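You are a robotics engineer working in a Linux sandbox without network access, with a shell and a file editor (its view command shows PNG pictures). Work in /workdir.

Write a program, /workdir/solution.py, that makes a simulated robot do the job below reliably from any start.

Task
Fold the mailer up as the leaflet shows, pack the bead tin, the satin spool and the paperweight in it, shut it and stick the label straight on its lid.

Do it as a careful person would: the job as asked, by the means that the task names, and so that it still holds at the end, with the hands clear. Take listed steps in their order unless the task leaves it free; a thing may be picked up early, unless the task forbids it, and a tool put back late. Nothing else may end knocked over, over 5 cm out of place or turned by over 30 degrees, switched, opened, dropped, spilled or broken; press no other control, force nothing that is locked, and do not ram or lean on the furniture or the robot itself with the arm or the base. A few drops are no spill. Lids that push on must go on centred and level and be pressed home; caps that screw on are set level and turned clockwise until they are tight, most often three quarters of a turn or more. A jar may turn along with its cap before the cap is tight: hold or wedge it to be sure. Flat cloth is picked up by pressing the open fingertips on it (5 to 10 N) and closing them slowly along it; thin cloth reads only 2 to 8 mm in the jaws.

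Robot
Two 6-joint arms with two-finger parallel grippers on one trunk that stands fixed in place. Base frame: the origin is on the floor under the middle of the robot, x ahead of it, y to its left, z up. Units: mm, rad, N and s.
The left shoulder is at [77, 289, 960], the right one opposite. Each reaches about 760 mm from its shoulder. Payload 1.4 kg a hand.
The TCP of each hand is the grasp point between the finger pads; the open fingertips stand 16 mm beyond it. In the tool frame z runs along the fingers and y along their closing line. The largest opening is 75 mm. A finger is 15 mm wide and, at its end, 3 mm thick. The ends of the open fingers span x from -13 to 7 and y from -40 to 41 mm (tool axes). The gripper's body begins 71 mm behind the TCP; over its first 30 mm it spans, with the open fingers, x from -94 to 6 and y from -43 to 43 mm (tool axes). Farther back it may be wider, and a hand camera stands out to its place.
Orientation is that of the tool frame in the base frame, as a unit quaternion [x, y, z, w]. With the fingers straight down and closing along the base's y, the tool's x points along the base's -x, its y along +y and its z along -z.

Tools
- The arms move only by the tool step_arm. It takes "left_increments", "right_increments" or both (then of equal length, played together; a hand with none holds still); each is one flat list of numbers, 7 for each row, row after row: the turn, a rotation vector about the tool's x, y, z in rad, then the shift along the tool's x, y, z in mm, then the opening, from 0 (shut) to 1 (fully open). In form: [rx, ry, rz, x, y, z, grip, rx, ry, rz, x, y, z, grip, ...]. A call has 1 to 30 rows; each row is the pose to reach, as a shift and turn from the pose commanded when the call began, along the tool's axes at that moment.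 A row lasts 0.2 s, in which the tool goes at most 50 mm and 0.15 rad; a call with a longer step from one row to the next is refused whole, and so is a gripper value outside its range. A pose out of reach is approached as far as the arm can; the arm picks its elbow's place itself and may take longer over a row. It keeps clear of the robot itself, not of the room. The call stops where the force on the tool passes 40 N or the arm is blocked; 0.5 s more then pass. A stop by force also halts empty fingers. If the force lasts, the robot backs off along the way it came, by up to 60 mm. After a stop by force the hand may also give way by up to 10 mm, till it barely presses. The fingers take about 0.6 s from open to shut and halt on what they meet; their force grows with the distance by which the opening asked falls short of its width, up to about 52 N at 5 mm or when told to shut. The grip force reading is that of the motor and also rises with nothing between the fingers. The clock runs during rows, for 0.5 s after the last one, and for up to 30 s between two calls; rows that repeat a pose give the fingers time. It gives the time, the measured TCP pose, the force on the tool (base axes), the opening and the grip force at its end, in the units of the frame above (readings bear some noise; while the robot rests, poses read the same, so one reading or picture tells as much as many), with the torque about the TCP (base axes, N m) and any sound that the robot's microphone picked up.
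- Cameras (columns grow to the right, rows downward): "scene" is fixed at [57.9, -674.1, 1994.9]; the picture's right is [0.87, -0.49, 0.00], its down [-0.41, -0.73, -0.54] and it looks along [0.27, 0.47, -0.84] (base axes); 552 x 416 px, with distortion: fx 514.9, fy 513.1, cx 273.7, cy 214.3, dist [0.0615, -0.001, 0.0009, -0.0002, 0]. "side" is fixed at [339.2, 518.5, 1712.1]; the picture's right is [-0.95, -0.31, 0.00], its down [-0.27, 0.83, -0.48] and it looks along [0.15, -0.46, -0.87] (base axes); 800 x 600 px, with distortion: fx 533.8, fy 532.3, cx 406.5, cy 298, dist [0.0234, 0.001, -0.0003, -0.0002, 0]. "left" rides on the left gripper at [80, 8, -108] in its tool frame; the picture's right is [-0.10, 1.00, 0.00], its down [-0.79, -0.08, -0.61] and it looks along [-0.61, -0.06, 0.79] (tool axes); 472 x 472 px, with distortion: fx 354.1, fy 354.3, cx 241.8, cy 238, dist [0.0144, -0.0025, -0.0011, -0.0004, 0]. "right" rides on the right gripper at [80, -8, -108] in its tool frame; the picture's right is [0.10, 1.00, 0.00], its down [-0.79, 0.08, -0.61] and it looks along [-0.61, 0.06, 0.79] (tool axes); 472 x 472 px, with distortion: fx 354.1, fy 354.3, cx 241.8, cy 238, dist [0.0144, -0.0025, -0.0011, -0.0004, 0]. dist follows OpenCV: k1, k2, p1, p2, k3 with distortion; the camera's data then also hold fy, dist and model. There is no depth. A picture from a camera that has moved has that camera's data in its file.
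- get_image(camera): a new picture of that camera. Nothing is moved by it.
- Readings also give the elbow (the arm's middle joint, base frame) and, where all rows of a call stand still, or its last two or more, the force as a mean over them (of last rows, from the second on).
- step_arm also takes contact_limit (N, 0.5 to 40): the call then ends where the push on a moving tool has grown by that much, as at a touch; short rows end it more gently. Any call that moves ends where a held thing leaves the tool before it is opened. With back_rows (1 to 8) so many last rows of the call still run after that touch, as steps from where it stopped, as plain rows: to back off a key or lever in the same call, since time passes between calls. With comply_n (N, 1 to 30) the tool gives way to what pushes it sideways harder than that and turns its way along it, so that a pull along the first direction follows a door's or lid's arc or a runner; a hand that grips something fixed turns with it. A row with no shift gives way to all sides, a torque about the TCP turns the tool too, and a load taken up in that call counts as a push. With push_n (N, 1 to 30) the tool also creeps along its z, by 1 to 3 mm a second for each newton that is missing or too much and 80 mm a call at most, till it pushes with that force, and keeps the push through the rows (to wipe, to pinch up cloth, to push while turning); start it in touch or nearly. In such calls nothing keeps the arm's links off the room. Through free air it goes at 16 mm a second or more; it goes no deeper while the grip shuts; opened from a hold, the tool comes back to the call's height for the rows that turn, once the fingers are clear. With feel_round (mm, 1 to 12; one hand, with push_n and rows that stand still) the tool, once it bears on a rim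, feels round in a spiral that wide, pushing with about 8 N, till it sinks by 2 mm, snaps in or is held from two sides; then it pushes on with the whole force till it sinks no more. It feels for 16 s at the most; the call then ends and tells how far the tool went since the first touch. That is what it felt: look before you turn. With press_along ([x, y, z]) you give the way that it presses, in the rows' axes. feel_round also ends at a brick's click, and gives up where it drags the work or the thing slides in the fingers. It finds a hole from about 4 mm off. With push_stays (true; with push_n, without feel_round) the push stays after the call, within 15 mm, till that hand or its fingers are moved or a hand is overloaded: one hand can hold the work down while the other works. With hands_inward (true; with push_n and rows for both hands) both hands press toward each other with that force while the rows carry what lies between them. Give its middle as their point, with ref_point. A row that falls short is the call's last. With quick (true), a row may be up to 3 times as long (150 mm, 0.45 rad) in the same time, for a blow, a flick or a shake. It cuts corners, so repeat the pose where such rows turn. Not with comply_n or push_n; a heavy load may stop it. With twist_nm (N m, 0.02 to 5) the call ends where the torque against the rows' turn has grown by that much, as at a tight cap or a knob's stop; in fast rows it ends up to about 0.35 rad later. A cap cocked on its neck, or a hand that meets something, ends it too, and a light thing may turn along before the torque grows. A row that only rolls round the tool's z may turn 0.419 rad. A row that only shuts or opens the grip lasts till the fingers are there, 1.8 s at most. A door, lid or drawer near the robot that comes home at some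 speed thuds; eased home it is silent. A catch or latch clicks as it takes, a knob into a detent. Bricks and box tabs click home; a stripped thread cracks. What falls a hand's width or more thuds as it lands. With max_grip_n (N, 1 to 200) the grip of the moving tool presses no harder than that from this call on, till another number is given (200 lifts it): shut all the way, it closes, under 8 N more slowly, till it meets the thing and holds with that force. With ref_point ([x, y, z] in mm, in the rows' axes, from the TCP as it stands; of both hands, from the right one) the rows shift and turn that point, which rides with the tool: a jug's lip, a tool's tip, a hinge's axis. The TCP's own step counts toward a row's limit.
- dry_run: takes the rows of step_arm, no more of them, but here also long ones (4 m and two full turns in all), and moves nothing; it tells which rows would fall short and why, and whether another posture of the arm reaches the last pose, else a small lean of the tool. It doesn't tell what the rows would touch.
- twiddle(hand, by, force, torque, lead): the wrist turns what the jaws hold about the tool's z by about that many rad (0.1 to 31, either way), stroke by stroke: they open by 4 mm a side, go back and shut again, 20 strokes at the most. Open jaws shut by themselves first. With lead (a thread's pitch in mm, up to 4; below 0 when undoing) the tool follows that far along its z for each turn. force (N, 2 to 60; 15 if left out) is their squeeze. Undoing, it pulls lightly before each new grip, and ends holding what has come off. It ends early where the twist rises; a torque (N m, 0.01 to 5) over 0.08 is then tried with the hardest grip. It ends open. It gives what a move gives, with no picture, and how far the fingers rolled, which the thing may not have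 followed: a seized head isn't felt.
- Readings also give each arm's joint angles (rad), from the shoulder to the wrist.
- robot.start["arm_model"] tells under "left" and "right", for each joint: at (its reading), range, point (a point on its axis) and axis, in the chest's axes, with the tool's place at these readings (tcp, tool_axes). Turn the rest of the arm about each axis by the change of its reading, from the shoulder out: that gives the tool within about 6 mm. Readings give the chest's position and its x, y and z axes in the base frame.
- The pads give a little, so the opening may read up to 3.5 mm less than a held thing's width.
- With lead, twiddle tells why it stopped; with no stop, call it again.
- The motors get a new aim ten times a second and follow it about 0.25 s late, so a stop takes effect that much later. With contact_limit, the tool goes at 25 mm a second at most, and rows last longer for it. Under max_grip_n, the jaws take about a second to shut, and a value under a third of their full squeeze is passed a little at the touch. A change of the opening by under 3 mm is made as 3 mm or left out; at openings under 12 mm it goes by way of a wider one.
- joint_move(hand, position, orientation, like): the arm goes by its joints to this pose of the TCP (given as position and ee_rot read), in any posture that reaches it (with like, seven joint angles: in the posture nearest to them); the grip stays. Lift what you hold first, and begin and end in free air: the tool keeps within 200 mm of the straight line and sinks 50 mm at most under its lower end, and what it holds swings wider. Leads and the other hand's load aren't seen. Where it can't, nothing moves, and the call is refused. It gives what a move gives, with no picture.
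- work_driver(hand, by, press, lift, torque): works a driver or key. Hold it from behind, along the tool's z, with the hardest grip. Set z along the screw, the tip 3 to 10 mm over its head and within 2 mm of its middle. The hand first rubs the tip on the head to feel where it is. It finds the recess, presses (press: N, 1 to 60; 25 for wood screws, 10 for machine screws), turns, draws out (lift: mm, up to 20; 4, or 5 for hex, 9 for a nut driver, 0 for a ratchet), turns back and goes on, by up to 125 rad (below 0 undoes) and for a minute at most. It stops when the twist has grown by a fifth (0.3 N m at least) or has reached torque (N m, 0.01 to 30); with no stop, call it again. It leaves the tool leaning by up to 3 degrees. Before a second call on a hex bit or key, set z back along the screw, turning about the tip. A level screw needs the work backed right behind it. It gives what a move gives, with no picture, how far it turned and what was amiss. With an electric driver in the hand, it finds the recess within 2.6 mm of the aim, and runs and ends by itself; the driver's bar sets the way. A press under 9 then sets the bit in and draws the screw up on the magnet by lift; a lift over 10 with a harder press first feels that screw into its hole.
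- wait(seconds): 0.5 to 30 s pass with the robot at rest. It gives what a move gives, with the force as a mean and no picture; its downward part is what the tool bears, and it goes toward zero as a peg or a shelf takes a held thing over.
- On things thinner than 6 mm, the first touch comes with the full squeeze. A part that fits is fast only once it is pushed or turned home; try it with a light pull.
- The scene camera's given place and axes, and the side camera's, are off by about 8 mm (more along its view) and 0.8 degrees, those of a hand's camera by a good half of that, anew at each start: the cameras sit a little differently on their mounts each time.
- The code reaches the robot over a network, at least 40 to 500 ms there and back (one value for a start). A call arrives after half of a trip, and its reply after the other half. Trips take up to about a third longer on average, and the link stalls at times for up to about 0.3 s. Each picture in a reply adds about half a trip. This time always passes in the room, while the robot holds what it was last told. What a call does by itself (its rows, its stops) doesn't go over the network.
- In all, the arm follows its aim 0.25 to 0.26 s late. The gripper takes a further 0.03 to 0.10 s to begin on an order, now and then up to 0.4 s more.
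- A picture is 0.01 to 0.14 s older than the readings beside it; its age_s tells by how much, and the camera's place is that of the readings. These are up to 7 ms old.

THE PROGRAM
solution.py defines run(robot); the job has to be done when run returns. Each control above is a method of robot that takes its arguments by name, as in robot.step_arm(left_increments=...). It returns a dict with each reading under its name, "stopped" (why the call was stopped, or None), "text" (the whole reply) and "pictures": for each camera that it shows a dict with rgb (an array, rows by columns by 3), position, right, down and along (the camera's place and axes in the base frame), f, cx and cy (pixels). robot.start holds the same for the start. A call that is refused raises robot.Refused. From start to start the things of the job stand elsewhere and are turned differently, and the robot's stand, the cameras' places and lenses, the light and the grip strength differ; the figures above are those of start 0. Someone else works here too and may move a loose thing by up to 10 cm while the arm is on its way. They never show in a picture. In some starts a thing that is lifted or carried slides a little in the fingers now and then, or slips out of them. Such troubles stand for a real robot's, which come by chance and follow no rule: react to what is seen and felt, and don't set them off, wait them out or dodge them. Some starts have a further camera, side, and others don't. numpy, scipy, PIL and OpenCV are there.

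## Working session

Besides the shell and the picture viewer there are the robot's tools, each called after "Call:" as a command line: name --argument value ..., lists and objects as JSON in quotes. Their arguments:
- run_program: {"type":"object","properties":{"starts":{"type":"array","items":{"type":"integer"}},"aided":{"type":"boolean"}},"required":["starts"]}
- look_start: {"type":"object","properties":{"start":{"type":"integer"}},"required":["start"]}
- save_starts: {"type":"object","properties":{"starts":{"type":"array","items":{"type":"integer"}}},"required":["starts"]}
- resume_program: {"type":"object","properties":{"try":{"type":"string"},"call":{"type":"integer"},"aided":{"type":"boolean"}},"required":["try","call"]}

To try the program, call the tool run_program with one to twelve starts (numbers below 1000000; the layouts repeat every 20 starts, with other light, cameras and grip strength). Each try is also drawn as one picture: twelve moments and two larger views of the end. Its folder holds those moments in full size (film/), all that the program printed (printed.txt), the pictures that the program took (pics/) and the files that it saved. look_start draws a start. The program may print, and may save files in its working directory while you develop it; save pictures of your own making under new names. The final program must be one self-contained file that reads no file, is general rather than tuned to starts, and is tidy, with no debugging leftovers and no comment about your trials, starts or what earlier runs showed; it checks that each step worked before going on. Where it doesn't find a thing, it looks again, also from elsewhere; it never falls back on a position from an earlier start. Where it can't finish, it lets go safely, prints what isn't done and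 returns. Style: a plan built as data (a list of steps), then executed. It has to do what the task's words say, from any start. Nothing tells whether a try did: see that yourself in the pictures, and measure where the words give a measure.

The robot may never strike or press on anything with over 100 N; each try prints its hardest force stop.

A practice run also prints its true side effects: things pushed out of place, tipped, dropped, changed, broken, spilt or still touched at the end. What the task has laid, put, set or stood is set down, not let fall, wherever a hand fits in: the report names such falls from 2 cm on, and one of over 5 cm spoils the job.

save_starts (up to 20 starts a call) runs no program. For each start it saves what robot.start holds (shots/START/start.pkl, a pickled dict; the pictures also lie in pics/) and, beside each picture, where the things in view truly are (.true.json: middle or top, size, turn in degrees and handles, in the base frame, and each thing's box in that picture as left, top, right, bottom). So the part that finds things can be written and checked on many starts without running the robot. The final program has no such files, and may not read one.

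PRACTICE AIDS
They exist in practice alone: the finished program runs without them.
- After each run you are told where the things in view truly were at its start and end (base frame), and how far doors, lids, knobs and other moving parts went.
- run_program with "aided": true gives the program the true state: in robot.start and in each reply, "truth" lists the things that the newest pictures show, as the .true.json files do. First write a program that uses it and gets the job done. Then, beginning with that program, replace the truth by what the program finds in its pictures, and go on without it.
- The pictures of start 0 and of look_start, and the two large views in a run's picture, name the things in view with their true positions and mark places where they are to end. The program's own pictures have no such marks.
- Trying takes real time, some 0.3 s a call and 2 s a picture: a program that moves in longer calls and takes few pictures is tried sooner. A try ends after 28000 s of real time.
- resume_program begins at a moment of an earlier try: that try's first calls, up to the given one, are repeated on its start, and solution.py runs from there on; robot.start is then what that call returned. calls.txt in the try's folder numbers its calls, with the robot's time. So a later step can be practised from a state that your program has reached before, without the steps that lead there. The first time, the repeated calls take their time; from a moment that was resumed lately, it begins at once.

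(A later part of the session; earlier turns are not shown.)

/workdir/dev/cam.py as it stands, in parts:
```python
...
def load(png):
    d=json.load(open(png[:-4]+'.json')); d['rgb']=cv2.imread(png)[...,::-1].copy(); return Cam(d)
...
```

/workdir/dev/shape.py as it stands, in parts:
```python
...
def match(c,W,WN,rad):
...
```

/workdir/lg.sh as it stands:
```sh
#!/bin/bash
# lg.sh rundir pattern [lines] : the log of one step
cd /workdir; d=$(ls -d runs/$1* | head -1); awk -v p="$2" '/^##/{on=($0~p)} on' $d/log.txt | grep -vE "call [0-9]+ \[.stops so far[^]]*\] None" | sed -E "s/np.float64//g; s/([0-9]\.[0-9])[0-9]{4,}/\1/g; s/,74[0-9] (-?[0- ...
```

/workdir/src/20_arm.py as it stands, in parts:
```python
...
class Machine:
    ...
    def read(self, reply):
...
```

Call:
run_program --starts '[72,74,81,82]' --aided true

```text
start 72: the program ran to its end; ended at 433 s after 205 calls; force stops 0; side effects: none; picture: runs/103_start72/film.png
truly, at the start (base frame, mm): mailer middle [449.0, 78.0, 741.0], turned -121.0 degrees; bead tin middle [457.0, -239.0, 758.0], turned 65.0 degrees; mailer inside top [452.0, 76.0, 743.0], turned -121.0 degrees; satin spool middle [533.0, -285.0, 758.0], turned 65.0 degrees; paperweight middle [375.0, -207.0, 758.0], turned 71.0 degrees; label middle [375.0, 423.0, 815.0], turned -80.0 degrees; mailer front wall middle [376.0, 121.0, 741.0], turned to 0.0 degrees (shut 90.0, open 0.0); mailer right front ear middle [321.0, 27.0, 741.0], turned to -0.0 degrees (shut 90.0, open 0.0); mailer left front ear middle [432.0, 214.0, 741.0], turned to -0.0 degrees (shut 90.0, open 0.0); mailer right outer wall middle [388.0, -26.0, 741.0], turned to -0.0 degrees (shut 90.0, open 0.0); mailer right wall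 top middle [370.0, -56.0, 741.0], turned to 0.0 degrees (shut 90.0, open 0.0); mailer left outer wall middle [510.0, 181.0, 741.0], turned to -0.0 degrees (shut 90.0, open 0.0); mailer right inner wall middle [353.0, -85.0, 741.0], turned to 0.0 degrees (shut 90.0, open 0.0); mailer left wall top middle [528.0, 211.0, 741.0], turned to 0.0 degrees (shut 90.0, open 0.0); mailer back wall middle [523.0, 34.0, 741.0], turned to -0.0 degrees (shut 90.0, open 0.0); mailer right back ear middle [466.0, -59.0, 741.0], turned to 0.0 degrees (shut 90.0, open 0.0)
truly, at the end (base frame, mm): mailer middle [414.0, 113.0, 741.0], turned -100.0 degrees; bead tin middle [457.0, -239.0, 758.0], turned 65.0 degrees; mailer inside top [418.0, 112.0, 743.0], turned -100.0 degrees; satin spool middle [533.0, -285.0, 758.0], turned 65.0 degrees; paperweight middle [375.0, -207.0, 758.0], turned 71.0 degrees; label middle [375.0, 423.0, 815.0], turned -80.0 degrees; mailer left front ear middle [351.0, 235.0, 742.0], turned to 0.0 degrees (shut 90.0, open 0.0); label feeder middle [412.0, 430.0, 777.0], turned -80.0 degrees; mailer right inner wall middle [381.0, -73.0, 744.0], turned to 1.2 degrees (shut 90.0, open 0.0); mailer front wall middle [331.0, 128.0, 742.0], turned to 0.1 degrees (shut 90.0, open 0.0); mailer right wall top middle [387.0, -40.0, 742.0], turned to 1.1 degrees (shut 90.0, open 0.0); mailer left wall top middle [442.0, 265.0, 742.0], turned to 0.2 degrees (shut 90.0, open 0.0); mailer right front ear middle [312.0, 21.0, 742.0], turned to 0.0 degrees (shut 90.0, open 0.0); mailer left outer wall middle [436.0, 231.0, 742.0], turned to 0.2 degrees (shut 90.0, open 0.0); mailer left inner wall middle [448.0, 299.0, 742.0], turned to -0.0 degrees (shut 90.0, open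 0.0); mailer right outer wall middle [393.0, -5.0, 742.0], turned to 0.4 degrees (shut 90.0, open 0.0)
truly, parts that move: mailer front wall turns from 90 (shut) to 0 (open) degrees: 0 at the start, 0 to 0.1 on the way, 0.1 at the end; mailer right front ear turns from 90 (shut) to 0 (open) degrees: -0 at the start, -0 to -0 on the way, 0 at the end; mailer left front ear turns from 90 (shut) to 0 (open) degrees: -0 at the start, -0 to -0 on the way, 0 at the end; mailer right outer wall turns from 90 (shut) to 0 (open) degrees: -0 at the start, -0 to 7.7 on the way, 0.4 at the end; mailer right wall top turns from 90 (shut) to 0 (open) degrees: 0 at the start, 0 to 10.2 on the way, 1.1 at the end; mailer left outer wall turns from 90 (shut) to 0 (open) degrees: -0 at the start, -0 to 0.3 on the way, 0.2 at the end; mailer right inner wall turns from 90 (shut) to 0 (open) degrees: 0 at the start, 0 to 9.9 on the way, 1.2 at the end; mailer left wall top turns from 90 (shut) to 0 (open) degrees: 0 at the start, 0 to 0.3 on the way, 0.2 at the end
END

start 74: the program ran to its end; ended at 446 s after 206 calls; force stops 0; side effects: none; picture: runs/103_start74/film.png
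truly, at the start (base frame, mm): mailer middle [356.0, 108.0, 741.0], turned -88.0 degrees; bead tin middle [399.0, -214.0, 758.0], turned -74.0 degrees; mailer inside top [360.0, 108.0, 743.0], turned -88.0 degrees; satin spool middle [312.0, -230.0, 758.0], turned -74.0 degrees; paperweight middle [482.0, -185.0, 758.0], turned -68.0 degrees; label middle [371.0, 424.0, 815.0], turned -107.0 degrees; mailer left outer wall middle [352.0, 228.0, 741.0], turned to -0.0 degrees (shut 90.0, open 0.0); mailer left wall top middle [350.0, 263.0, 741.0], turned to 0.0 degrees (shut 90.0, open 0.0); mailer left front ear middle [268.0, 213.0, 741.0], turned to -0.0 degrees (shut 90.0, open 0.0); mailer left back ear middle [436.0, 220.0, 741.0], turned to 0.0 degrees (shut 90.0, open 0.0); mailer front wall middle [271.0, 105.0, 741.0], turned to 0.0 degrees (shut 90.0, open 0.0); mailer back wall middle [442.0, 111.0, 741.0], turned to -0.0 degrees (shut 90.0, open 0.0); mailer left inner wall middle [349.0, 297.0, 741.0], turned to 0.0 degrees (shut 90.0, open 0.0); mailer left lid wing middle [522.0, 215.0, 741.0], turned to 0.0 degrees (shut 90.0, open 0.0); mailer lid middle [526.0, 115.0, 741.0], turned to -0.0 degrees (shut 90.0, open 0.0); mailer right outer wall middle [361.0, -12.0, 741.0], turned to -0.0 degrees (shut 90.0, open 0.0)
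truly, at the end (base frame, mm): mailer middle [360.0, 98.0, 741.0], turned -94.0 degrees; bead tin middle [399.0, -214.0, 758.0], turned -74.0 degrees; mailer inside top [364.0, 97.0, 743.0], turned -94.0 degrees; satin spool middle [312.0, -230.0, 758.0], turned -74.0 degrees; paperweight middle [482.0, -185.0, 758.0], turned -68.0 degrees; label middle [371.0, 424.0, 815.0], turned -107.0 degrees; mailer left front ear middle [283.0, 212.0, 742.0], turned to 0.0 degrees (shut 90.0, open 0.0); mailer left wall top middle [370.0, 252.0, 742.0], turned to 0.0 degrees (shut 90.0, open 0.0); mailer left inner wall middle [372.0, 286.0, 742.0], turned to -0.0 degrees (shut 90.0, open 0.0); mailer left outer wall middle [368.0, 217.0, 742.0], turned to 0.0 degrees (shut 90.0, open 0.0); label feeder middle [408.0, 412.0, 777.0], turned -107.0 degrees; mailer front wall middle [275.0, 103.0, 742.0], turned to 0.1 degrees (shut 90.0, open 0.0); mailer right inner wall middle [347.0, -91.0, 744.0], turned to 1.3 degrees (shut 90.0, open 0.0); mailer right wall top middle [350.0, -57.0, 742.0], turned to 1.2 degrees (shut 90.0, open 0.0); mailer right front ear middle [269.0, -5.0, 742.0], turned to 0.0 degrees (shut 90.0, open 0.0); mailer left back ear middle [451.0, 201.0, 742.0], turned to 0.0 degrees (shut 90.0, open 0.0)
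truly, parts that move: mailer left outer wall turns from 90 (shut) to 0 (open) degrees: -0 at the start, -0 to -0 on the way, 0 at the end; mailer left wall top turns from 90 (shut) to 0 (open) degrees: 0 at the start, 0 to 0.1 on the way, 0 at the end; mailer left front ear turns from 90 (shut) to 0 (open) degrees: -0 at the start, -0 to -0 on the way, 0 at the end; mailer left back ear turns from 90 (shut) to 0 (open) degrees: 0 at the start, 0 to 0 on the way, 0 at the end; mailer front wall turns from 90 (shut) to 0 (open) degrees: 0 at the start, 0 to 0.1 on the way, 0.1 at the end; mailer back wall turns from 90 (shut) to 0 (open) degrees: -0 at the start, -0 to -0 on the way, 0 at the end; mailer left inner wall turns from 90 (shut) to 0 (open) degrees: 0 at the start, 0 to 0 on the way, -0 at the end; mailer left lid wing turns from 90 (shut) to 0 (open) degrees: 0 at the start, 0 to 0 on the way, 0 at the end
END

start 81: the program ran to its end; ended at 459 s after 204 calls; force stops 0; side effects: none; picture: runs/103_start81/film.png
truly, at the start (base frame, mm): mailer middle [327.0, 89.0, 741.0], turned -99.0 degrees; bead tin middle [379.0, -203.0, 758.0], turned -76.0 degrees; mailer inside top [331.0, 89.0, 743.0], turned -99.0 degrees; satin spool middle [291.0, -215.0, 758.0], turned -76.0 degrees; paperweight middle [463.0, -178.0, 758.0], turned -70.0 degrees; label middle [277.0, 418.0, 815.0], turned -96.0 degrees; mailer right inner wall middle [298.0, -98.0, 741.0], turned to 0.0 degrees (shut 90.0, open 0.0); mailer right wall top middle [304.0, -64.0, 741.0], turned to 0.0 degrees (shut 90.0, open 0.0); order picking board middle [378.0, -198.0, 744.0], turned -76.0 degrees; mailer right outer wall middle [309.0, -29.0,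 741.0], turned to -0.0 degrees (shut 90.0, open 0.0); mailer right back ear middle [394.0, -31.0, 741.0], turned to 0.0 degrees (shut 90.0, open 0.0); mailer left front ear middle [260.0, 210.0, 741.0], turned to -0.0 degrees (shut 90.0, open 0.0); mailer left outer wall middle [345.0, 208.0, 741.0], turned to -0.0 degrees (shut 90.0, open 0.0); mailer front wall middle [242.0, 102.0, 741.0], turned to 0.0 degrees (shut 90.0, open 0.0); mailer right front ear middle [227.0, -6.0, 741.0], turned to -0.0 degrees (shut 90.0, open 0.0); mailer left wall top middle [350.0, 243.0, 741.0], turned to 0.0 degrees (shut 90.0, open 0.0)
truly, at the end (base frame, mm): mailer middle [348.0, 108.0, 741.0], turned -96.0 degrees; bead tin middle [379.0, -203.0, 758.0], turned -76.0 degrees; mailer inside top [352.0, 108.0, 743.0], turned -96.0 degrees; satin spool middle [291.0, -215.0, 758.0], turned -76.0 degrees; paperweight middle [463.0, -178.0, 758.0], turned -70.0 degrees; label middle [277.0, 418.0, 815.0], turned -96.0 degrees; label feeder middle [314.0, 414.0, 777.0], turned -96.0 degrees; mailer left front ear middle [276.0, 225.0, 742.0], turned to 0.0 degrees (shut 90.0, open 0.0); mailer left inner wall middle [368.0, 296.0, 742.0], turned to -0.0 degrees (shut 90.0, open 0.0); mailer left wall top middle [364.0, 262.0, 742.0], turned to 0.0 degrees (shut 90.0, open 0.0); mailer left outer wall middle [360.0, 228.0, 742.0], turned to 0.1 degrees (shut 90.0, open 0.0); mailer right inner wall middle [328.0, -80.0, 743.0], turned to 1.1 degrees (shut 90.0, open 0.0); mailer right wall top middle [331.0, -46.0, 742.0], turned to 1.0 degrees (shut 90.0, open 0.0); mailer right outer wall middle [335.0, -11.0, 742.0], turned to 0.2 degrees (shut 90.0, open 0.0); mailer right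 front ear middle [253.0, 9.0, 742.0], turned to 0.0 degrees (shut 90.0, open 0.0); order picking board middle [378.0, -198.0, 744.0], turned -76.0 degrees
truly, parts that move: mailer right inner wall turns from 90 (shut) to 0 (open) degrees: 0 at the start, -0.1 to 9.6 on the way, 1.1 at the end; mailer right wall top turns from 90 (shut) to 0 (open) degrees: 0 at the start, -0.2 to 10 on the way, 1 at the end; mailer right outer wall turns from 90 (shut) to 0 (open) degrees: -0 at the start, -0 to 7.7 on the way, 0.2 at the end; mailer right back ear turns from 90 (shut) to 0 (open) degrees: 0 at the start, 0 to 0 on the way, 0 at the end; mailer left front ear turns from 90 (shut) to 0 (open) degrees: -0 at the start, -0 to -0 on the way, 0 at the end; mailer left outer wall turns from 90 (shut) to 0 (open) degrees: -0 at the start, -0 to 0.1 on the way, 0.1 at the end; mailer front wall turns from 90 (shut) to 0 (open) degrees: 0 at the start, 0 to 0.1 on the way, 0.1 at the end; mailer right front ear turns from 90 (shut) to 0 (open) degrees: -0 at the start, -0 to -0 on the way, 0 at the end
END

start 82: the program ran to its end; ended at 424 s after 206 calls; force stops 0; side effects: none; picture: runs/103_start82/film.png
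truly, at the start (base frame, mm): mailer middle [299.0, 158.0, 741.0], turned -79.0 degrees; bead tin middle [390.0, -183.0, 758.0], turned 67.0 degrees; mailer inside top [303.0, 159.0, 743.0], turned -79.0 degrees; satin spool middle [468.0, -225.0, 758.0], turned 67.0 degrees; paperweight middle [307.0, -154.0, 758.0], turned 73.0 degrees; label middle [341.0, 496.0, 815.0], turned -86.0 degrees; mailer back wall middle [383.0, 174.0, 741.0], turned to -0.0 degrees (shut 90.0, open 0.0); mailer left back ear middle [361.0, 280.0, 741.0], turned to 0.0 degrees (shut 90.0, open 0.0); mailer left outer wall middle [277.0, 276.0, 741.0], turned to -0.0 degrees (shut 90.0, open 0.0); mailer lid middle [465.0, 189.0, 741.0], turned to -0.0 degrees (shut 90.0, open 0.0); mailer left wall top middle [270.0, 310.0, 741.0], turned to 0.0 degrees (shut 90.0, open 0.0); mailer left lid wing middle [447.0, 288.0, 741.0], turned to 0.0 degrees (shut 90.0, open 0.0); mailer front wall middle [215.0, 142.0, 741.0], turned to 0.0 degrees (shut 90.0, open 0.0); mailer right back ear middle [401.0, 67.0, 741.0], turned to 0.0 degrees (shut 90.0, open 0.0); mailer left front ear middle [196.0, 249.0, 741.0], turned to -0.0 degrees (shut 90.0, open 0.0); mailer right outer wall middle [321.0, 40.0, 741.0], turned to -0.0 degrees (shut 90.0, open 0.0)
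truly, at the end (base frame, mm): mailer middle [340.0, 191.0, 741.0], turned -93.0 degrees; bead tin middle [390.0, -183.0, 758.0], turned 67.0 degrees; mailer inside top [344.0, 190.0, 743.0], turned -93.0 degrees; satin spool middle [468.0, -225.0, 758.0], turned 67.0 degrees; paperweight middle [307.0, -154.0, 758.0], turned 73.0 degrees; label middle [341.0, 496.0, 815.0], turned -86.0 degrees; mailer left front ear middle [262.0, 304.0, 742.0], turned to 0.0 degrees (shut 90.0, open 0.0); mailer left wall top middle [348.0, 345.0, 742.0], turned to 0.1 degrees (shut 90.0, open 0.0); mailer left inner wall middle [350.0, 379.0, 742.0], turned to 0.0 degrees (shut 90.0, open 0.0); mailer left outer wall middle [346.0, 310.0, 742.0], turned to 0.0 degrees (shut 90.0, open 0.0); label feeder middle [379.0, 498.0, 777.0], turned -86.0 degrees; mailer right inner wall middle [329.0, 2.0, 743.0], turned to 1.0 degrees (shut 90.0, open 0.0); mailer right wall top middle [331.0, 36.0, 742.0], turned to 0.9 degrees (shut 90.0, open 0.0); mailer front wall middle [255.0, 195.0, 742.0], turned to 0.0 degrees (shut 90.0, open 0.0); mailer left back ear middle [429.0, 295.0, 742.0], turned to 0.0 degrees (shut 90.0, open 0.0); mailer right front ear middle [250.0, 86.0, 742.0], turned to -0.0 degrees (shut 90.0, open 0.0)
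truly, parts that move: mailer back wall turns from 90 (shut) to 0 (open) degrees: -0 at the start, -0 to -0 on the way, 0 at the end; mailer left back ear turns from 90 (shut) to 0 (open) degrees: 0 at the start, 0 to 0 on the way, 0 at the end; mailer left outer wall turns from 90 (shut) to 0 (open) degrees: -0 at the start, -0 to -0 on the way, 0 at the end; mailer lid turns from 90 (shut) to 0 (open) degrees: -0 at the start, -0 to -0 on the way, -0 at the end; mailer left wall top turns from 90 (shut) to 0 (open) degrees: 0 at the start, 0 to 0.1 on the way, 0.1 at the end; mailer left lid wing turns from 90 (shut) to 0 (open) degrees: 0 at the start, 0 to 0 on the way, 0 at the end; mailer front wall turns from 90 (shut) to 0 (open) degrees: 0 at the start, 0 to 0.1 on the way, 0 at the end; mailer right back ear turns from 90 (shut) to 0 (open) degrees: 0 at the start, 0 to 0 on the way, 0 at the end
END
```

```bash
cd /workdir && for s in 72 74 81 82; do echo == $s; grep TEST runs/103_start$s/log.txt | cut -c1-160; done
```

```text
== 72
TEST 10 24 - 11 6 held 4 top 8.4 
TEST 10 24 c 11 6 held 4 top 10.1 x73.7 z1.0 dl-0.0 dr0.0 > x66.9 z0.1 dl0.1 dr-0.2
TEST 10 24 c 7 5.5 held 4 top 8.8 x73.3 z1.0 dl0.1 dr0.1 > x65.6 z0.8 dl0.4 dr0.1
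TEST 14 24 c 7 5.5 held 4 top 9.0 x73.9 z1.0 dl0.1 dr0.1 > x65.3 z1.2 dl0.2 dr0.2
TEST 6 55 - 11 6 held 4 top 8.8 
TEST 6 55 c 11 6 held 4 top 9.0 x73.8 z0.8 dl-0.1 dr0.1 > x66.3 z1.0 dl0.1 dr-0.1
TEST 6 55 c 7 5.5 held 4 top 8.5 x73.7 z0.7 dl0.0 dr0.1 > x65.1 z0.5 dl0.1 dr-0.6
TEST 9 70 c 7 5.5 held 4 top 8.5 x73.4 z0.9 dl0.2 dr-0.1 > x65.1 z0.5 dl0.6 dr-0.2
TEST 3.5 70 c 7 5.5 held 4 top 8.9 x72.9 z0.4 dl0.0 dr0.0 > x65.4 z0.2 dl0.2 dr-0.4
TEST 6 55 c 5 4 held 4 top 6.7 x73.2 z0.8 dl-0.2 dr-0.0 > x65.1 z0.5 dl0.4 dr-0.4
TEST 10 24 - 11 6 held 4 top 8.3 
== 74
TEST 10 24 - 11 6 held 4 top 9.8 
TEST 10 24 c 11 6 held 4 top 8.8 x73.1 z-0.0 dl0.1 dr0.1 > x68.3 z-0.3 dl-0.1 dr-0.3
TEST 10 24 c 7 5.5 held 4 top 9.2 x73.2 z0.1 dl-0.1 dr0.1 > x67.3 z-0.2 dl0.1 dr0.0
TEST 14 24 c 7 5.5 held 4 top 8.6 x72.6 z0.1 dl0.0 dr-0.0 > x66.8 z0.2 dl0.1 dr0.1
TEST 6 55 - 11 6 held 4 top 9.8 
TEST 6 55 c 11 6 held 4 top 10.2 x73.3 z-0.3 dl-0.2 dr0.1 > x68.4 z0.1 dl-0.2 dr-0.3
TEST 6 55 c 7 5.5 held 4 top 9.5 x73.2 z-0.3 dl-0.2 dr0.0 > x67.6 z-0.6 dl0.0 dr-0.4
TEST 9 70 c 7 5.5 held 4 top 9.7 x72.7 z-0.1 dl-0.1 dr0.1 > x67.4 z-0.1 dl0.2 dr-0.6
TEST 3.5 70 c 7 5.5 held 4 top 9.5 x72.6 z-0.5 dl-0.1 dr-0.1 > x67.7 z-0.1 dl-0.3 dr-0.6
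TEST 6 55 c 5 4 held 4 top 7.6 x72.7 z-0.5 dl0.1 dr0.0 > x66.8 z-0.4 dl0.3 dr-0.3
TEST 10 24 - 11 6 held 4 top 9.5 
== 81
TEST 10 24 - 11 6 held 4 top 9.3 
TEST 10 24 c 11 6 held 4 top 9.7 x72.3 z0.4 dl0.3 dr0.0 > x67.5 z1.5 dl-0.2 dr-0.0
TEST 10 24 c 7 5.5 held 4 top 8.1 x72.3 z0.4 dl0.2 dr0.1 > x66.7 z-0.1 dl0.1 dr0.2
TEST 14 24 c 7 5.5 held 4 top 9.9 x73.0 z0.4 dl0.1 dr-0.0 > x65.9 z0.4 dl0.6 dr-0.2
TEST 6 55 - 11 6 held 4 top 9.7 
TEST 6 55 c 11 6 held 4 top 9.6 x73.1 z-0.0 dl0.2 dr0.1 > x66.8 z-0.2 dl0.1 dr0.1
TEST 6 55 c 7 5.5 held 4 top 8.9 x73.2 z-0.0 dl-0.0 dr0.3 > x66.3 z-0.3 dl0.3 dr0.0
TEST 9 70 c 7 5.5 held 4 top 8.5 x73.0 z0.0 dl0.1 dr0.1 > x65.7 z0.5 dl0.6 dr-0.1
TEST 3.5 70 c 7 5.5 held 4 top 8.9 x72.0 z-0.5 dl-0.2 dr0.1 > x66.1 z-0.5 dl0.3 dr-0.3
TEST 6 55 c 5 4 held 4 top 6.8 x72.3 z0.0 dl0.1 dr0.1 > x65.2 z-0.1 dl0.2 dr-0.4
TEST 10 24 - 11 6 held 4 top 9.1 
== 82
TEST 10 24 - 11 6 held 4 top 9.9 
TEST 10 24 c 11 6 held 4 top 8.6 x72.9 z0.2 dl0.0 dr-0.0 > x68.3 z-0.4 dl-0.6 dr-0.4
TEST 10 24 c 7 5.5 held 4 top 9.1 x73.3 z0.1 dl-0.0 dr-0.1 > x67.1 z0.2 dl-0.1 dr-0.1
TEST 14 24 c 7 5.5 held 4 top 9.6 x72.5 z0.6 dl0.0 dr-0.1 > x66.8 z1.2 dl0.0 dr0.1
TEST 6 55 - 11 6 held 4 top 10.2 
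TEST 6 55 c 11 6 held 4 top 10.9 x72.9 z0.1 dl0.1 dr0.1 > x67.8 z-0.4 dl-0.0 dr-0.1
TEST 6 55 c 7 5.5 held 4 top 9.2 x73.1 z0.1 dl0.2 dr0.2 > x67.0 z0.0 dl0.1 dr-0.0
TEST 9 70 c 7 5.5 held 4 top 8.9 x73.3 z0.0 dl-0.1 dr-0.1 > x67.0 z-0.1 dl-0.0 dr-0.3
TEST 3.5 70 c 7 5.5 held 4 top 9.4 x73.4 z-0.3 dl0.1 dr0.1 > x67.0 z-0.4 dl0.1 dr-0.3
TEST 6 55 c 5 4 held 4 top 7.4 x71.5 z-0.2 dl0.2 dr0.0 > x66.2 z0.0 dl0.1 dr-0.2
TEST 10 24 - 11 6 held 4 top 9.5 
```

```bash
cd /workdir && cat > /tmp/an.py <<'P'
import re,sys,pickle,glob,numpy as np
for s in range(72,83):
    d=f'runs/102_start{s}'; L=open(d+'/log.txt').read().split('\n'); look=None; on=False
    out=[]
    for l in L:
        m=re.match(r'\s+look (\d+)',l)
        if m: look=int(m[1])
        if l.startswith('##'):
            on='crease the' in l
            if on: out.append([l[14:22]+l.split()[5],None,'',[]])
        elif on:
            if re.match(r'\d+ pin ',l):
                D=pickle.load(open(f'{d}/ck_{look}.pkl','rb')); A=D['job']['angles']; K=pickle.load(open(f'{d}/look_{look:02d}.pkl','rb'))
                b=D['job']['box']; e=K['box'][1].T@(b[1]-K['box'][0]); side=out[-1][0].split()[0]
                out[-1][2]=re.search(r'at\[([^]]*)\]',l)[1].split()[:3]; out[-1][2]=' '.join(f'{float(v):.0f}' for v in out[-1][2])+f" ow{A[side+' outer wall']:.1f} wt{A[side+' wall top']+A[side+' inner wall']:.0f} dy{e[1]:.1f} "+l.split('|')[1].strip()[:38]
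            m=re.match(r'\d+ caught .*err\[([^]]*)\]',l)
            if m: out[-1][3].append('x' if np.linalg.norm([float(v) for v in m[1].split()])>11 else 'o')
            if re.match(r'\d+ \[84',l): out[-1][3].append('['+' '.join(re.findall(r'[RL]wt=\S+',l))+']')
    print('==',s)
    for o in out[:5]: print('  ',o[0],o[2],''.join(o[3]))
P
python3 /tmp/an.py
```

```text
== 72
   right si0 17 38 6 ow-0.1 wt1 dy-0.1 M413,113,741 -6 t0 o[Rwt=-0.6]
   right si1 17 36 6 ow0.6 wt-0 dy-0.1 M413,113,741 -6 t0 o[Rwt=-0.4]
   right si2 17 186 4 ow1.0 wt-1 dy0.4 M435,112,742 -11 t0 xxxxx
   right si3 15 186 4 ow1.1 wt-1 dy0.1 M435,112,742 -11 t0 xxxxx
   right si4 17 185 4 ow1.0 wt-1 dy0.4 M435,112,742 -11 t0 o[Rwt=-0.4]
== 73
   right si0 16 36 4 ow0.7 wt-1 dy0.0 M359,124,741 3 t0 o[Rwt=-0.2]
   right si1 17 35 4 ow0.6 wt-1 dy0.2 M359,124,741 3 t0 o[Rwt=16.1]
   right si2 -16 132 5 ow-0.7 wt12 dy0.1 M377,156,742 -10 t0 [Rwt=50.9][Rwt=56.5]
   left sid0 15 -37 7 ow0.5 wt1 dy0.7 M359,74,741 -20 t0 o[Lwt=60.0]
== 74
   right si0 18 43 8 ow0.9 wt-2 dy0.1 M380,93,741 -16 t0 fw=82.8 xxxxx
   right si1 19 42 8 ow1.1 wt-2 dy-0.5 M380,94,741 -16 t0 xxxxx
   right si2 18 43 8 ow1.2 wt-2 dy0.3 M380,93,741 -16 t0 xxxxx
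   right si3 18 44 8 ow1.2 wt-2 dy0.3 M380,93,741 -16 t0 xxxxx
   right si4 18 42 8 ow1.3 wt-2 dy-0.5 M380,93,741 -16 t0 xxxxx
== 75
   right si0 -14 36 6 ow0.5 wt1 dy-1.0 M402,-4,741 -1 t0 o[Rwt=60.1]
   left sid0 -15 -37 6 ow0.3 wt-0 dy0.4 M401,-45,741 -24 t0 o[Lwt=0.0]
   left sid1 16 -36 6 ow0.9 wt0 dy0.7 M401,-45,741 -24 t0 o[Lwt=53.6]
== 76
   right si0 18 38 5 ow0.5 wt0 dy0.8 M378,7,741 -21 t0 o[Rwt=-0.5]
   right si1 -14 185 3 ow1.0 wt-1 dy0.4 M379,7,742 -21 t0 xx[]
   right si2 17 37 5 ow0.4 wt-0 dy1.2 M411,19,741 -11 t0 lid=1.2 o[Rwt=-0.2]
   right si3 16 36 5 ow0.9 wt-0 dy1.2 M411,19,741 -11 t0 o[Rwt=-0.6]
   right si4 17 36 5 ow1.1 wt-1 dy1.3 M412,19,741 -11 t0 xxxxx
== 77
   right si0 15 35 5 ow0.9 wt-1 dy1.2 M388,52,741 21 t0 xo[Rwt=13.1]
   right si1 -13 186 5 ow0.8 wt11 dy0.7 M388,52,742 21 t0 [Rwt=54.8]
   left sid0 12 -36 5 ow0.4 wt-0 dy0.9 M379,69,741 -22 t0 o[Lwt=-0.4]
   left sid1 12 -36 6 ow0.2 wt-1 dy0.8 M379,69,741 -22 t0 o[Lwt=11.9]
   left sid2 -14 -38 3 ow0.8 wt10 dy1.6 M379,68,741 -21 t0 [Lwt=54.0]
== 78
   right si0 -13 35 7 ow0.6 wt0 dy-0.0 M375,20,741 2 t0 o[Rwt=15.2]
   right si1 -13 185 5 ow0.2 wt17 dy-0.1 M375,20,742 2 t0 [Rwt=57.6][Rwt=63.1]
   left sid0 14 -37 6 ow0.4 wt0 dy0.9 M395,-2,741 -21 t0 o[Lwt=-0.3]
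   left sid1 15 -36 6 ow0.4 wt0 dy0.7 M395,-2,741 -21 t0 o[Lwt=64.0]
== 79
   right si0 18 36 4 ow0.2 wt0 dy-0.1 M402,195,741 2 t0 o[Rwt=-0.2]
   right si1 17 185 2 ow0.8 wt0 dy0.0 M402,195,742 2 t0 o[Rwt=-0.5]
   right si2 19 38 4 ow0.5 wt0 dy-0.3 M417,202,741 -7 t0 bw=81.2 xo[Rwt=-0.6]
   right si3 19 37 4 ow0.8 wt0 dy-0.4 M418,202,741 -7 t0 xxxo[Rwt=-0.4]
   right si4 19 37 4 ow0.7 wt0 dy-0.8 M420,203,741 -7 t0 o[Rwt=-0.4]
== 80
   right si0 17 36 5 ow0.1 wt1 dy-1.6 M384,64,741 2 t0 o[Rwt=14.4]
   right si1 -14 182 6 ow1.4 wt12 dy-1.8 M384,64,742 2 t0 [Rwt=58.3]
   left sid0 14 -36 5 ow0.3 wt-0 dy-0.1 M399,5,741 -19 t0 o[Lwt=20.9]
   left sid1 14 -36 5 ow1.4 wt19 dy-0.4 M399,5,741 -19 t0 [Lwt=68.8]
== 81
   right si0 18 188 4 ow0.9 wt-1 dy-1.6 M441,137,742 -3 t0 xxxxx
   right si1 17 188 4 ow0.9 wt-1 dy-1.9 M441,137,742 -3 t0 xxxxx
   right si2 17 186 4 ow1.1 wt-1 dy-1.4 M427,140,742 -6 t0 lid=0.7 xxxxx
   right si3 17 187 4 ow1.0 wt-1 dy-1.8 M426,140,742 -6 t0 xxxxx
   right si4 17 188 4 ow1.0 wt-1 dy-2.1 M426,140,742 -6 t0 xxxxx
== 82
   right si0 17 38 5 ow-0.4 wt2 dy0.1 M407,141,741 5 t0 o[Rwt=-0.4]
   right si1 17 37 5 ow0.5 wt-0 dy0.2 M408,141,741 5 t0 xo[Rwt=-0.5]
   right si2 18 39 6 ow0.4 wt-0 dy0.5 M411,167,741 -6 t0 o[Rwt=-0.5]
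   right si3 18 38 5 ow0.6 wt-0 dy0.7 M412,167,741 -6 t0 xo[Rwt=-0.2]
   right si4 19 38 6 ow0.5 wt0 dy0.9 M413,167,741 -7 t0 o[Rwt=-0.2]
```

```bash
cd /workdir && W=260 ./lg.sh 102_start77 'pack the satin spool 0' 14; echo; W=200 X='^ (look|lag|slide)| pin ' ./lg.sh 102_start79 'fold the tuck|fold the (left|right) wing 0|swing' 70
```

```text
## pack the satin spool 0 call 820
 place ((5.0), 'tuck')
 option [360. 70.] -28 11.0
 best_key 0.4 right [3.1 -295.4 154.9] [-0.2 -1. 0.2 -1. 0.2 0. -0. -0.2 -1. ]
 item satin spool 0.64 ('err', array([-0.6, -2.3]), (15.0))
 item bead tin 0.31 ('err', array([0.8, -2.7]), (15.0))
 best_key 40.1 right [6.3 -311.8 15. ] [1. -0. -0.3 -0. -1. 0. -0.3 0. -1. ]
 solid satin spool 1.0 [221.3 -208.1 767. ] -3.3 ('err', array([0.7, -0.4]), (11.7))
 best_key 39.8 right [6.6 -309.5 15. ] [0.9 -0.1 -0.3 -0.1 -1. 0. -0.3 0. -1. ]
 call 830 ["right hand out of reach, approached as far as the arm can: row 1 (row 1: the arm would meet the robot's body; short by 8.0 mm and 0.017 rad)"] None
!! pack the satin spool the arm stopped short: out of reach
 resync [-0.2 0.5 -0.1]
 state fw=88 bw=88 Lfe=90 Lbe=90 Low=90 Lwt=90 Liw=90 Rfe=90 Rbe=90 Row=90 Rwt=90 Riw=90

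## fold the tuck flap 0 call 967
 push tuck 158 [(0.3), (973.5), (1.0), (0.3), (1.2), (972.8), (2.3), (0.7), (1.1), (2.2), (972.4), (1.2)] 11.8 ('tuck', (24, -1), (1.2)) ('right', ((22.8), 'tuck'), 'slant', [1, 2, 1, 1, 1, 1, 1, 1])
 option [360. 70.] 0 11.9
 best_key 0.0 right [-54.8 -35. 42.1] [-0. -1. -0. -1. 0. -0. 0. 0. -1.]
 shift [360. 70.] 0 drag 0
972 pinched r at[-55.8 -36.1 39.8] err[1. -1. -2.] felt[-0.1 0. 0.7] op2.4 | M391,87 -25 
973 dragged r at[-37.7 -73.8 39.7] err[-3.6 -0.9 -2.1] felt[0.4 -0. 0.6] op2.5 | M379,73 1 fw=89.7
 state fw=89 bw=88 Lfe=90 Lbe=90 Low=90 Lwt=90 Liw=90 Rfe=90 Rbe=90 Row=90 Rwt=90 Riw=90
 push tuck 158 [(0.3), (973.4), (1.0), (0.3), (1.1), (0.7), (2.3), (0.7), (973.0), (974.2), (0.4), (972.9)] 11.7 ('tuck', (24, -1), (1.2)) ('right', ((22.3), 'tuck'), 'slant', [1, 2, 1, 2, 1, 1, 1, 1]
989 [1] r at[48.4 -0.5 212. ] err[1.3 -0.5 -2. ] felt[-0.2 0.4 -0.2] op24.4 | M380,72 1 Llidwg=-0.3
992 [46] r at[20.3 3.4 203.5] err[12.5 3.6 7. ] felt[-6.4 -2.7 -1.9] op24.9 | M378,73 0 Llidwg=0.7 lid=0.3 tuckflap=34.8
994 [91] r at[-7.2 -1.2 162. ] err[2.8 2. -0.9] felt[-1.9 -2.5 -1.5] op24.4 | M378,73 0 tuckflap=103.8
997 [158] r at[20.7 -1.8 131.7] err[-5.6 -10. 1.9] felt[8.8 7.4 -7.9] op24.1 | M390,76,760 4 t20 Llidwg=-1.3 lid=23.7 tuckflap=125.9
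998 [158] r at[25. -0.5 129.3] err[-3.6 -11. 4. ] felt[9. 8.2 -8.6] op24.1 | M392,78,764 4 t24 lid=29.0
1000 off | M386,76,750 3 t9 lid=10.3 tuckflap=74.7
 state fw=89 bw=92 lid=5 tuck=75 Lfe=90 Lbe=90 Low=90 Lwt=90 Liw=90 Rfe=90 Rbe=90 Row=90 Rwt=90 Riw=90
## fold the left wing 0 call 1010
 push left lid wing 171 [(4.5), (3.2), (3.1), (2.9), (2.6), (3.0)] 15.3 ('left lid wing', (24, -1), (0.6)) ('left', ((11.2), 'lid'), 'slant', [18, 2, 2, 1, 1, 2, 1, 1])
 option [360. 70.] 0 15.3
1017 [-1, 6] l at[41.6 115.7 98.7] err[0. -1.7 -1.4] felt[-1.5 1.3 0.8] op24.0 | M386,75 0 Llidwg=1.8
1021 [91, 6] l at[-4.5 82.1 89.3] err[-1.2 -4.3 1.3] felt[-1.3 0.3 1.5] op23.8 | M385,76 1 Llidwg=97.0 lid=12.7 tuckflap=74.8
1025 [171, 3] l at[36.1 39.8 91.1] err[9.6 2.4 3.2] felt[0.1 1.4 1.4] op23.8 | M386,76 1 Low=89.5 Llidwg=171.8 lid=6.2
1027 off | M386,76 1 Llidwg=94.7
 state fw=89 bw=89 lid=9 tuck=62 Lfe=90 Lbe=90 Low=90 Lwt=90 Liw=90 Llidwg=94 Rfe=90 Rbe=90 Row=90 Rwt=90 Riw=90
## fold the right wing 0 call 1037
 push right lid wing 171 [(3.3), (2.7), (2.6), (2.6), (2.0), (2.4)] 7.1 ('right lid wing', (24, -1), (6.2)) ('right', ((9.2), 'tuck'), 'slant', [2, 2, 1, 1, 2, 2, 2, 2])
 option [360. 70.] 0 7.1
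 travel left 3 tuck 5
1043 [0, 9] r at[39.2 -120.7 98.3] err[1. -0.8 -2.4] felt[-0.5 -0.2 -0.1] op23.8 | M385,76 1 
1047 [91, 10] r at[-2.3 -80. 93.3] err[-0.1 3.4 0.7] felt[-0.1 1.4 -0. ] op23.7 | M385,75 1 Rlidwg=95.3
1051 [171, 7] r at[34. -41. 90.7] err[11.7 -4.8 3.9] felt[-0.2 -0.7 1.6] op23.7 | M386,76 1 lid=5.8 Rlidwg=172.0
1053 off | M386,76 1 Rlidwg=97.0
 state fw=89 bw=88 lid=12 tuck=61 Lfe=90 Lbe=90 Low=90 Lwt=90 Liw=90 Llidwg=93 Rfe=90 Rbe=90 Row=90 Rwt=90 Riw=90 Rlidwg=95
## swing the lid down 0 call 1062
 shut [0. 0. 0. 0. 116. 116. 116. 116. 0. 0. 0. 0. 116. 116. 116. 116. 0. 0. 0. 0. 116. 116. 116. 116.]
 option [385. 100.] -25 0
 best_key 19.4 left [-54.9 5.5 43.6] [-0. 0.9 0.5 1. -0. 0. 0. 0.5 -0.9]
 shift [385. 100.] -25 drag 19
1068 pinched l at[-53.6 3.4 47. ] err[0.2 -3. 1.2] felt[0.2 0.8 -1.3] op2.5 | M386,76 1 lid=10.3
1069 dragged l at[-22.1 49.2 47.4] err[-1.2 -4.6 1.5] felt[1.6 1. -2.1] op2.5 | M411,100 -24 
 state fw=89 bw=88 lid=12 tuck=61 Lfe=90 Lbe=90 Low=90 Lwt=90 Liw=90 Llidwg=90 Rfe=90 Rbe=90 Row=90 Rwt=90 Riw=90 Rlidwg=96
 shut [0. 0. 0. 0. 116. 116. 116. 116. 0. 0. 0. 0. 116. 116. 116. 116. 0. 0. 0. 0. 116. 116. 116. 116.]
1081 [12, 63] l at[24.8 0.4 179.3] err[1.3 0.4 -0.3] felt[0.2 0.1 -1.1] op40.0 | M411,100 -24 tuckflap=65.0
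1085 [44, 117] l at[-2.4 -0.4 124.7] err[11.9 0.7 5. ] felt[-0.3 -0.6 -1.5] op34.8 | M411,100 -24 bw=91.2 lid=29.1 tuckflap=127.4 Rlidwg=95.6
1087 [50, 117] l at[-8.3 -1.2 116.5] err[20.8 -1.1 15.2] felt[-0.7 -0.5 -2.9] op34.9 | M411,100 -24 lid=35.6 tuckflap=129.0
1088 [50, 117] l at[-8.4 -1.3 116.4] err[20.6 -1.8 15.1] felt[-0.6 -0.5 -3. ] op34.8 | M411,100 -24 
1089 [50, 117] l at[-8.5 -1.9 116.4] err[20.4 -2.8 15.2] felt[-0.1 -0.4 -3.5] op34.9 | M411,100 -24 
1092 [68, 117] l at[-15.4 -0.7 93.2] err[21.1 -1.7 19.2] felt[1.4 -0.3 -4. ] op39.0 | M413,99 -24 lid=51.4
1093 [68, 117] l at[-15.6 -1. 92.8] err[21.4 -2. 18.6] felt[1.2 -0.3 -3.8] op39.0 | M413,99 -24 
1094 [68, 117] l at[-15.7 -0.8 92.7] err[21.7 -1.8 18.2] felt[0.6 -0.4 -3.2] op39.0 | M413,99 -24 
!! swing the lid down the card does not give way
 off aim left [7.4 -3.7 -0.5 -1.4 1.9 12.8]
 state fw=89 bw=89 lid=23 tuck=76 Lfe=90 Lbe=90 Low=90 Lwt=90 Liw=90 Llidwg=94 Rfe=90 Rbe=90 Row=90 Rwt=90 Riw=90 Rlidwg=94
## swing the lid down 1 call 1105
 shut [0. 0. 0. 0. 116. 116. 116. 116. 0. 0. 0. 0. 116. 116. 116. 116. 0. 0. 0. 0. 116. 116. 116. 116.]
 option [385. 100.] -25 0
 best_key 41.9 left [-54.7 44.5 43.6] [-0. -0.9 0.5 -1. 0. -0. 0. -0.5 -0.9]
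 shift [385. 100.] -25 drag 42
 shut [0. 0. 0. 0. 116. 116. 116. 116. 0. 0. 0. 0. 116. 116. 116. 116. 0. 0. 0. 0. 116. 116. 116. 116.]
1107 [23, 75] l at[1. -1.1 160.8] err[0.5 -1.1 -0.9] felt[-0.3 0.1 0.3] op43.0 | M376,172 -8 bw=90.1 lid=22.5 tuckflap=77.6
1111 [50, 117] l at[-14.9 -1. 109. ] err[5.5 -2.6 1.2] felt[-1. 0.2 -1. ] op36.1 | M395,170 -7 bw=91.2 lid=52.6 tuckflap=96.3
1112 [50, 117] l at[-16. -0.8 107.4] err[6.5 -3.1 1.1] felt[-1.6 0.2 -0.4] op36.3 | M395,170 -7 lid=53.6 tuckflap=95.2
1117 [78, 100] l at[-45.2 0.8 79.6] err[0.2 -1.8 -4.1] felt[-0.8 0.3 -2.1] op67.6 | M389,171 -8 lid=79.5 tuckflap=76.7
1118 [84, 95] l at[-45.7 0.3 75.7] err[1.2 -1.8 -1.7] felt[-0.2 0.2 -3.3] op67.6 | M389,171 -8 lid=82.3 tuckflap=69.9
1119 pressed l at[-45.3 -0.1 70.3] err[2.3 -2.1 2.5] felt[0.8 0.5 -11.7] op67.5 | M389,171 -8 fw=91.2 lid=86.0 tuckflap=53.7
1120 off | M388,171 -8 lid=56.0 tuckflap=62.3
 off aim right [-1.3 3.2 8.2 -14.6 0.4 -0.1]
 state fw=91 bw=90 lid=52 tuck=61 Lfe=90 Lbe=90 Low=90 Lwt=90 Liw=90 Llidwg=77 Rfe=90 Rbe=90 Row=90 Rwt=90 Riw=90 Rlidwg=93
 seen Llidwg!94
```

```bash
cd /workdir && W=230 X='^ (look|lag|slide)' ./lg.sh 102_start83 'raise the front wall 0|start the right back ear [02]' 50
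```

```text
## raise the front wall 0 call 263
 pin right [-15. -130. 3.8] 32.0 [-0.7 0.7 0.3] [-0.2 0.2 -1. ] twist 0.82 (4, 'right lid wing')
 pin right [-15. -130. 3.8] 32.0 [-0.7 0.7 0.3] [-0.2 0.2 -1. ] twist 0.82 (4, 'right lid wing')
 pin right [-15. -130. 3.8] 32.0 [-0.7 0.7 0.3] [-0.2 0.2 -1. ] twist 0.81 (4, 'right lid wing')
 pin right [-15. -130. 3.8] 32.0 [-0.7 0.7 0.3] [-0.2 0.2 -1. ] twist 0.81 (4, 'right lid wing')
 pin left [-15. 185. 3.8] 60.0 [0.5 -0.8 0.3] [0.1 -0.2 -1. ] twist 0.74 (20, 'other arm')
 push front wall 152 [(1.2), (1.8), (0.4), (0.9), (1.0), (1.7), (1.4), (1.7)] 1.7 ('front wall', (24, 1), (12.2)) ('right', ((13.5), 'trunk'), 'slant', [1, 1, 2, 1, 1, 0])
 option [370. 90.] -25 1.7
 call 267 ['stopped in row 9 (left hand): the force on the tool passed its limit at 48 N (the readings are from after the stop); the commanded pose is now the measured one'] stopped in row 9 (left hand): the force on the tool pass
!! raise the front wall the arm stopped short: stopped in row 9 (left hand): the force on the tool passed its limit at 48 N (the readings are from after the stop); the commanded pose is now the measured one
 resync [0.3 -0.5 -0.4]
 state fw=71 bw=93 Lfe=-4 Lbe=-27 Rfe=-12 Rbe=-26
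## start the right back ear 0 call 332
 pin left [-15. 185. 3.8] 60.0 [-0.5 -0.8 0.3] [-0.1 -0.2 -1. ] twist 0.84 (51, 'left lid wing')
 push right back ear 88 [(156.6), (16.8)] 17.1 ('right back ear', (0, 0), (13.1)) ('right', ((1.8), 'bead tin'), 'slant', [18, 8, 2, 2, 2, 2])
 option [353.4 83. ] -27 17.2
 pin left [-15. 185. 3.8] 60.0 [-0.5 -0.8 0.3] [-0.1 -0.2 -1. ] twist 0.9 (51, 'left lid wing')
 push right back ear 88 [(154.4), (3.5)] 3.9 ('right back ear', (0, 0), (12.8)) ('right', ((15.6), 'right lid wing'), 'slant', [4, 2, 2, 1, 2, 2])
 option [390. 160.] -10 4.0
 best_key 0.3 left [-54.8 32.2 42.5] [-0. -1. 0.3 -1. 0. -0. 0. -0.3 -1. ]
 shift [390. 160.] -10 slide 0
 state fw=88 bw=86 Lfe=-5 Lbe=-26 Rfe=-15 Rbe=-26
 pin left [-15. 185. 3.8] 60.0 [-0.5 -0.8 0.3] [-0.1 -0.2 -1. ] twist 0.84 (53, 'table')
 push right back ear 88 [(1049.1), (5.8)] 6.1 ('right back ear', (0, 0), (13.2)) ('right', ((8.1), 'table'), 'slant', [9, 4, 1, 1, 2, 2])
358 pin l at[-11.3 194.5 55.5] err[3.7 9.5 51.7] felt[1.1 -1.1 -15.7] op59.8 | M390,151 -10 Lwt=0.2 bw=85.9 lid=0.3
360 [-25] r at[80.6 -120. 8.8] err[0.1 -0.7 -3.4] felt[-0.4 -0.8 0.4] | M389,151 -10 Rbe=-25.1
364 [65] r at[23.7 -106.8 21.2] err[-2.2 4.6 3.3] felt[-0.4 -0.1 -0.3] | M359,165 -25 Rbe=-19.1
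365 [88] r at[17.7 -89.5 21.6] err[1.2 6. 6.4] felt[0. 0.1 0. ] | M352,167 -27 
366 off | M351,167 -28 Rbe=-20.1
 state fw=88 bw=86 Lfe=-5 Lbe=-27 Rfe=-15 Rbe=-20
## start the right back ear 2 call 429
 pin left [-15. 185. 3.8] 60.0 [-0.5 -0.8 0.3] [-0.1 -0.2 -1. ] twist 0.83 (53, 'table')
 push right back ear 88 [(1050.9), (6.3)] 6.6 ('right back ear', (0, 0), (13.3)) ('right', ((7.5), 'table'), 'slant', [3, 2, 2, 1, 2, 0])
 option [390. 160.] -10 6.7
 best_key 0.0 left [-56.9 -0. 42. ] [0. 1. 0. 1. -0. 0.1 0.1 0. -1. ]
 shift [390. 160.] -10 drag 0
434 pinched l at[-57.4 0.2 41.5] err[-0.2 0.2 -1.8] felt[-0.5 -0.3 1.2] op2.6 | M348,168 -28 fw=85.5
435 dragged l at[-12.6 -15.1 43.1] err[-0.5 -0.3 -0.1] felt[0.1 0.2 -0.6] op2.6 | M387,152,742 -9 t1 
 state fw=84 bw=83 Lfe=-5 Lbe=-27 Rfe=-15 Rbe=-20
 pin left [-15. 185. 3.8] 60.0 [-0.5 -0.8 0.3] [-0.1 -0.2 -1. ] twist 0.84 (53, 'table')
 push right back ear 88 [(1052.1), (6.7)] 7.0 ('right back ear', (0, 0), (13.2)) ('right', ((6.7), 'table'), 'slant', [5, 2, 2, 1, 2, 0])
446 pin l at[-11.1 194.2 54.6] err[3.9 9.2 50.9] felt[1.1 -1. -15.2] op59.5 | M386,152 -9 
448 [-19] r at[77.3 -123.6 8.2] err[0.9 -1.3 -3.1] felt[-0.5 -0.3 0.2] | M386,152 -9 
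452 [76] r at[21. -99.7 22.2] err[-0.3 4.8 3.4] felt[-0.3 -0. 0. ] | M352,168 -26 Rbe=-19.0
453 [88] r at[18. -88.8 22.2] err[2.5 7. 5.3] felt[-0.7 -1.6 1.1] | M348,169 -27 
454 off | M347,169 -28 Rbe=-20.1
 state fw=84 bw=84 Lfe=-6 Lbe=-27 Rfe=-16 Rbe=-20
```

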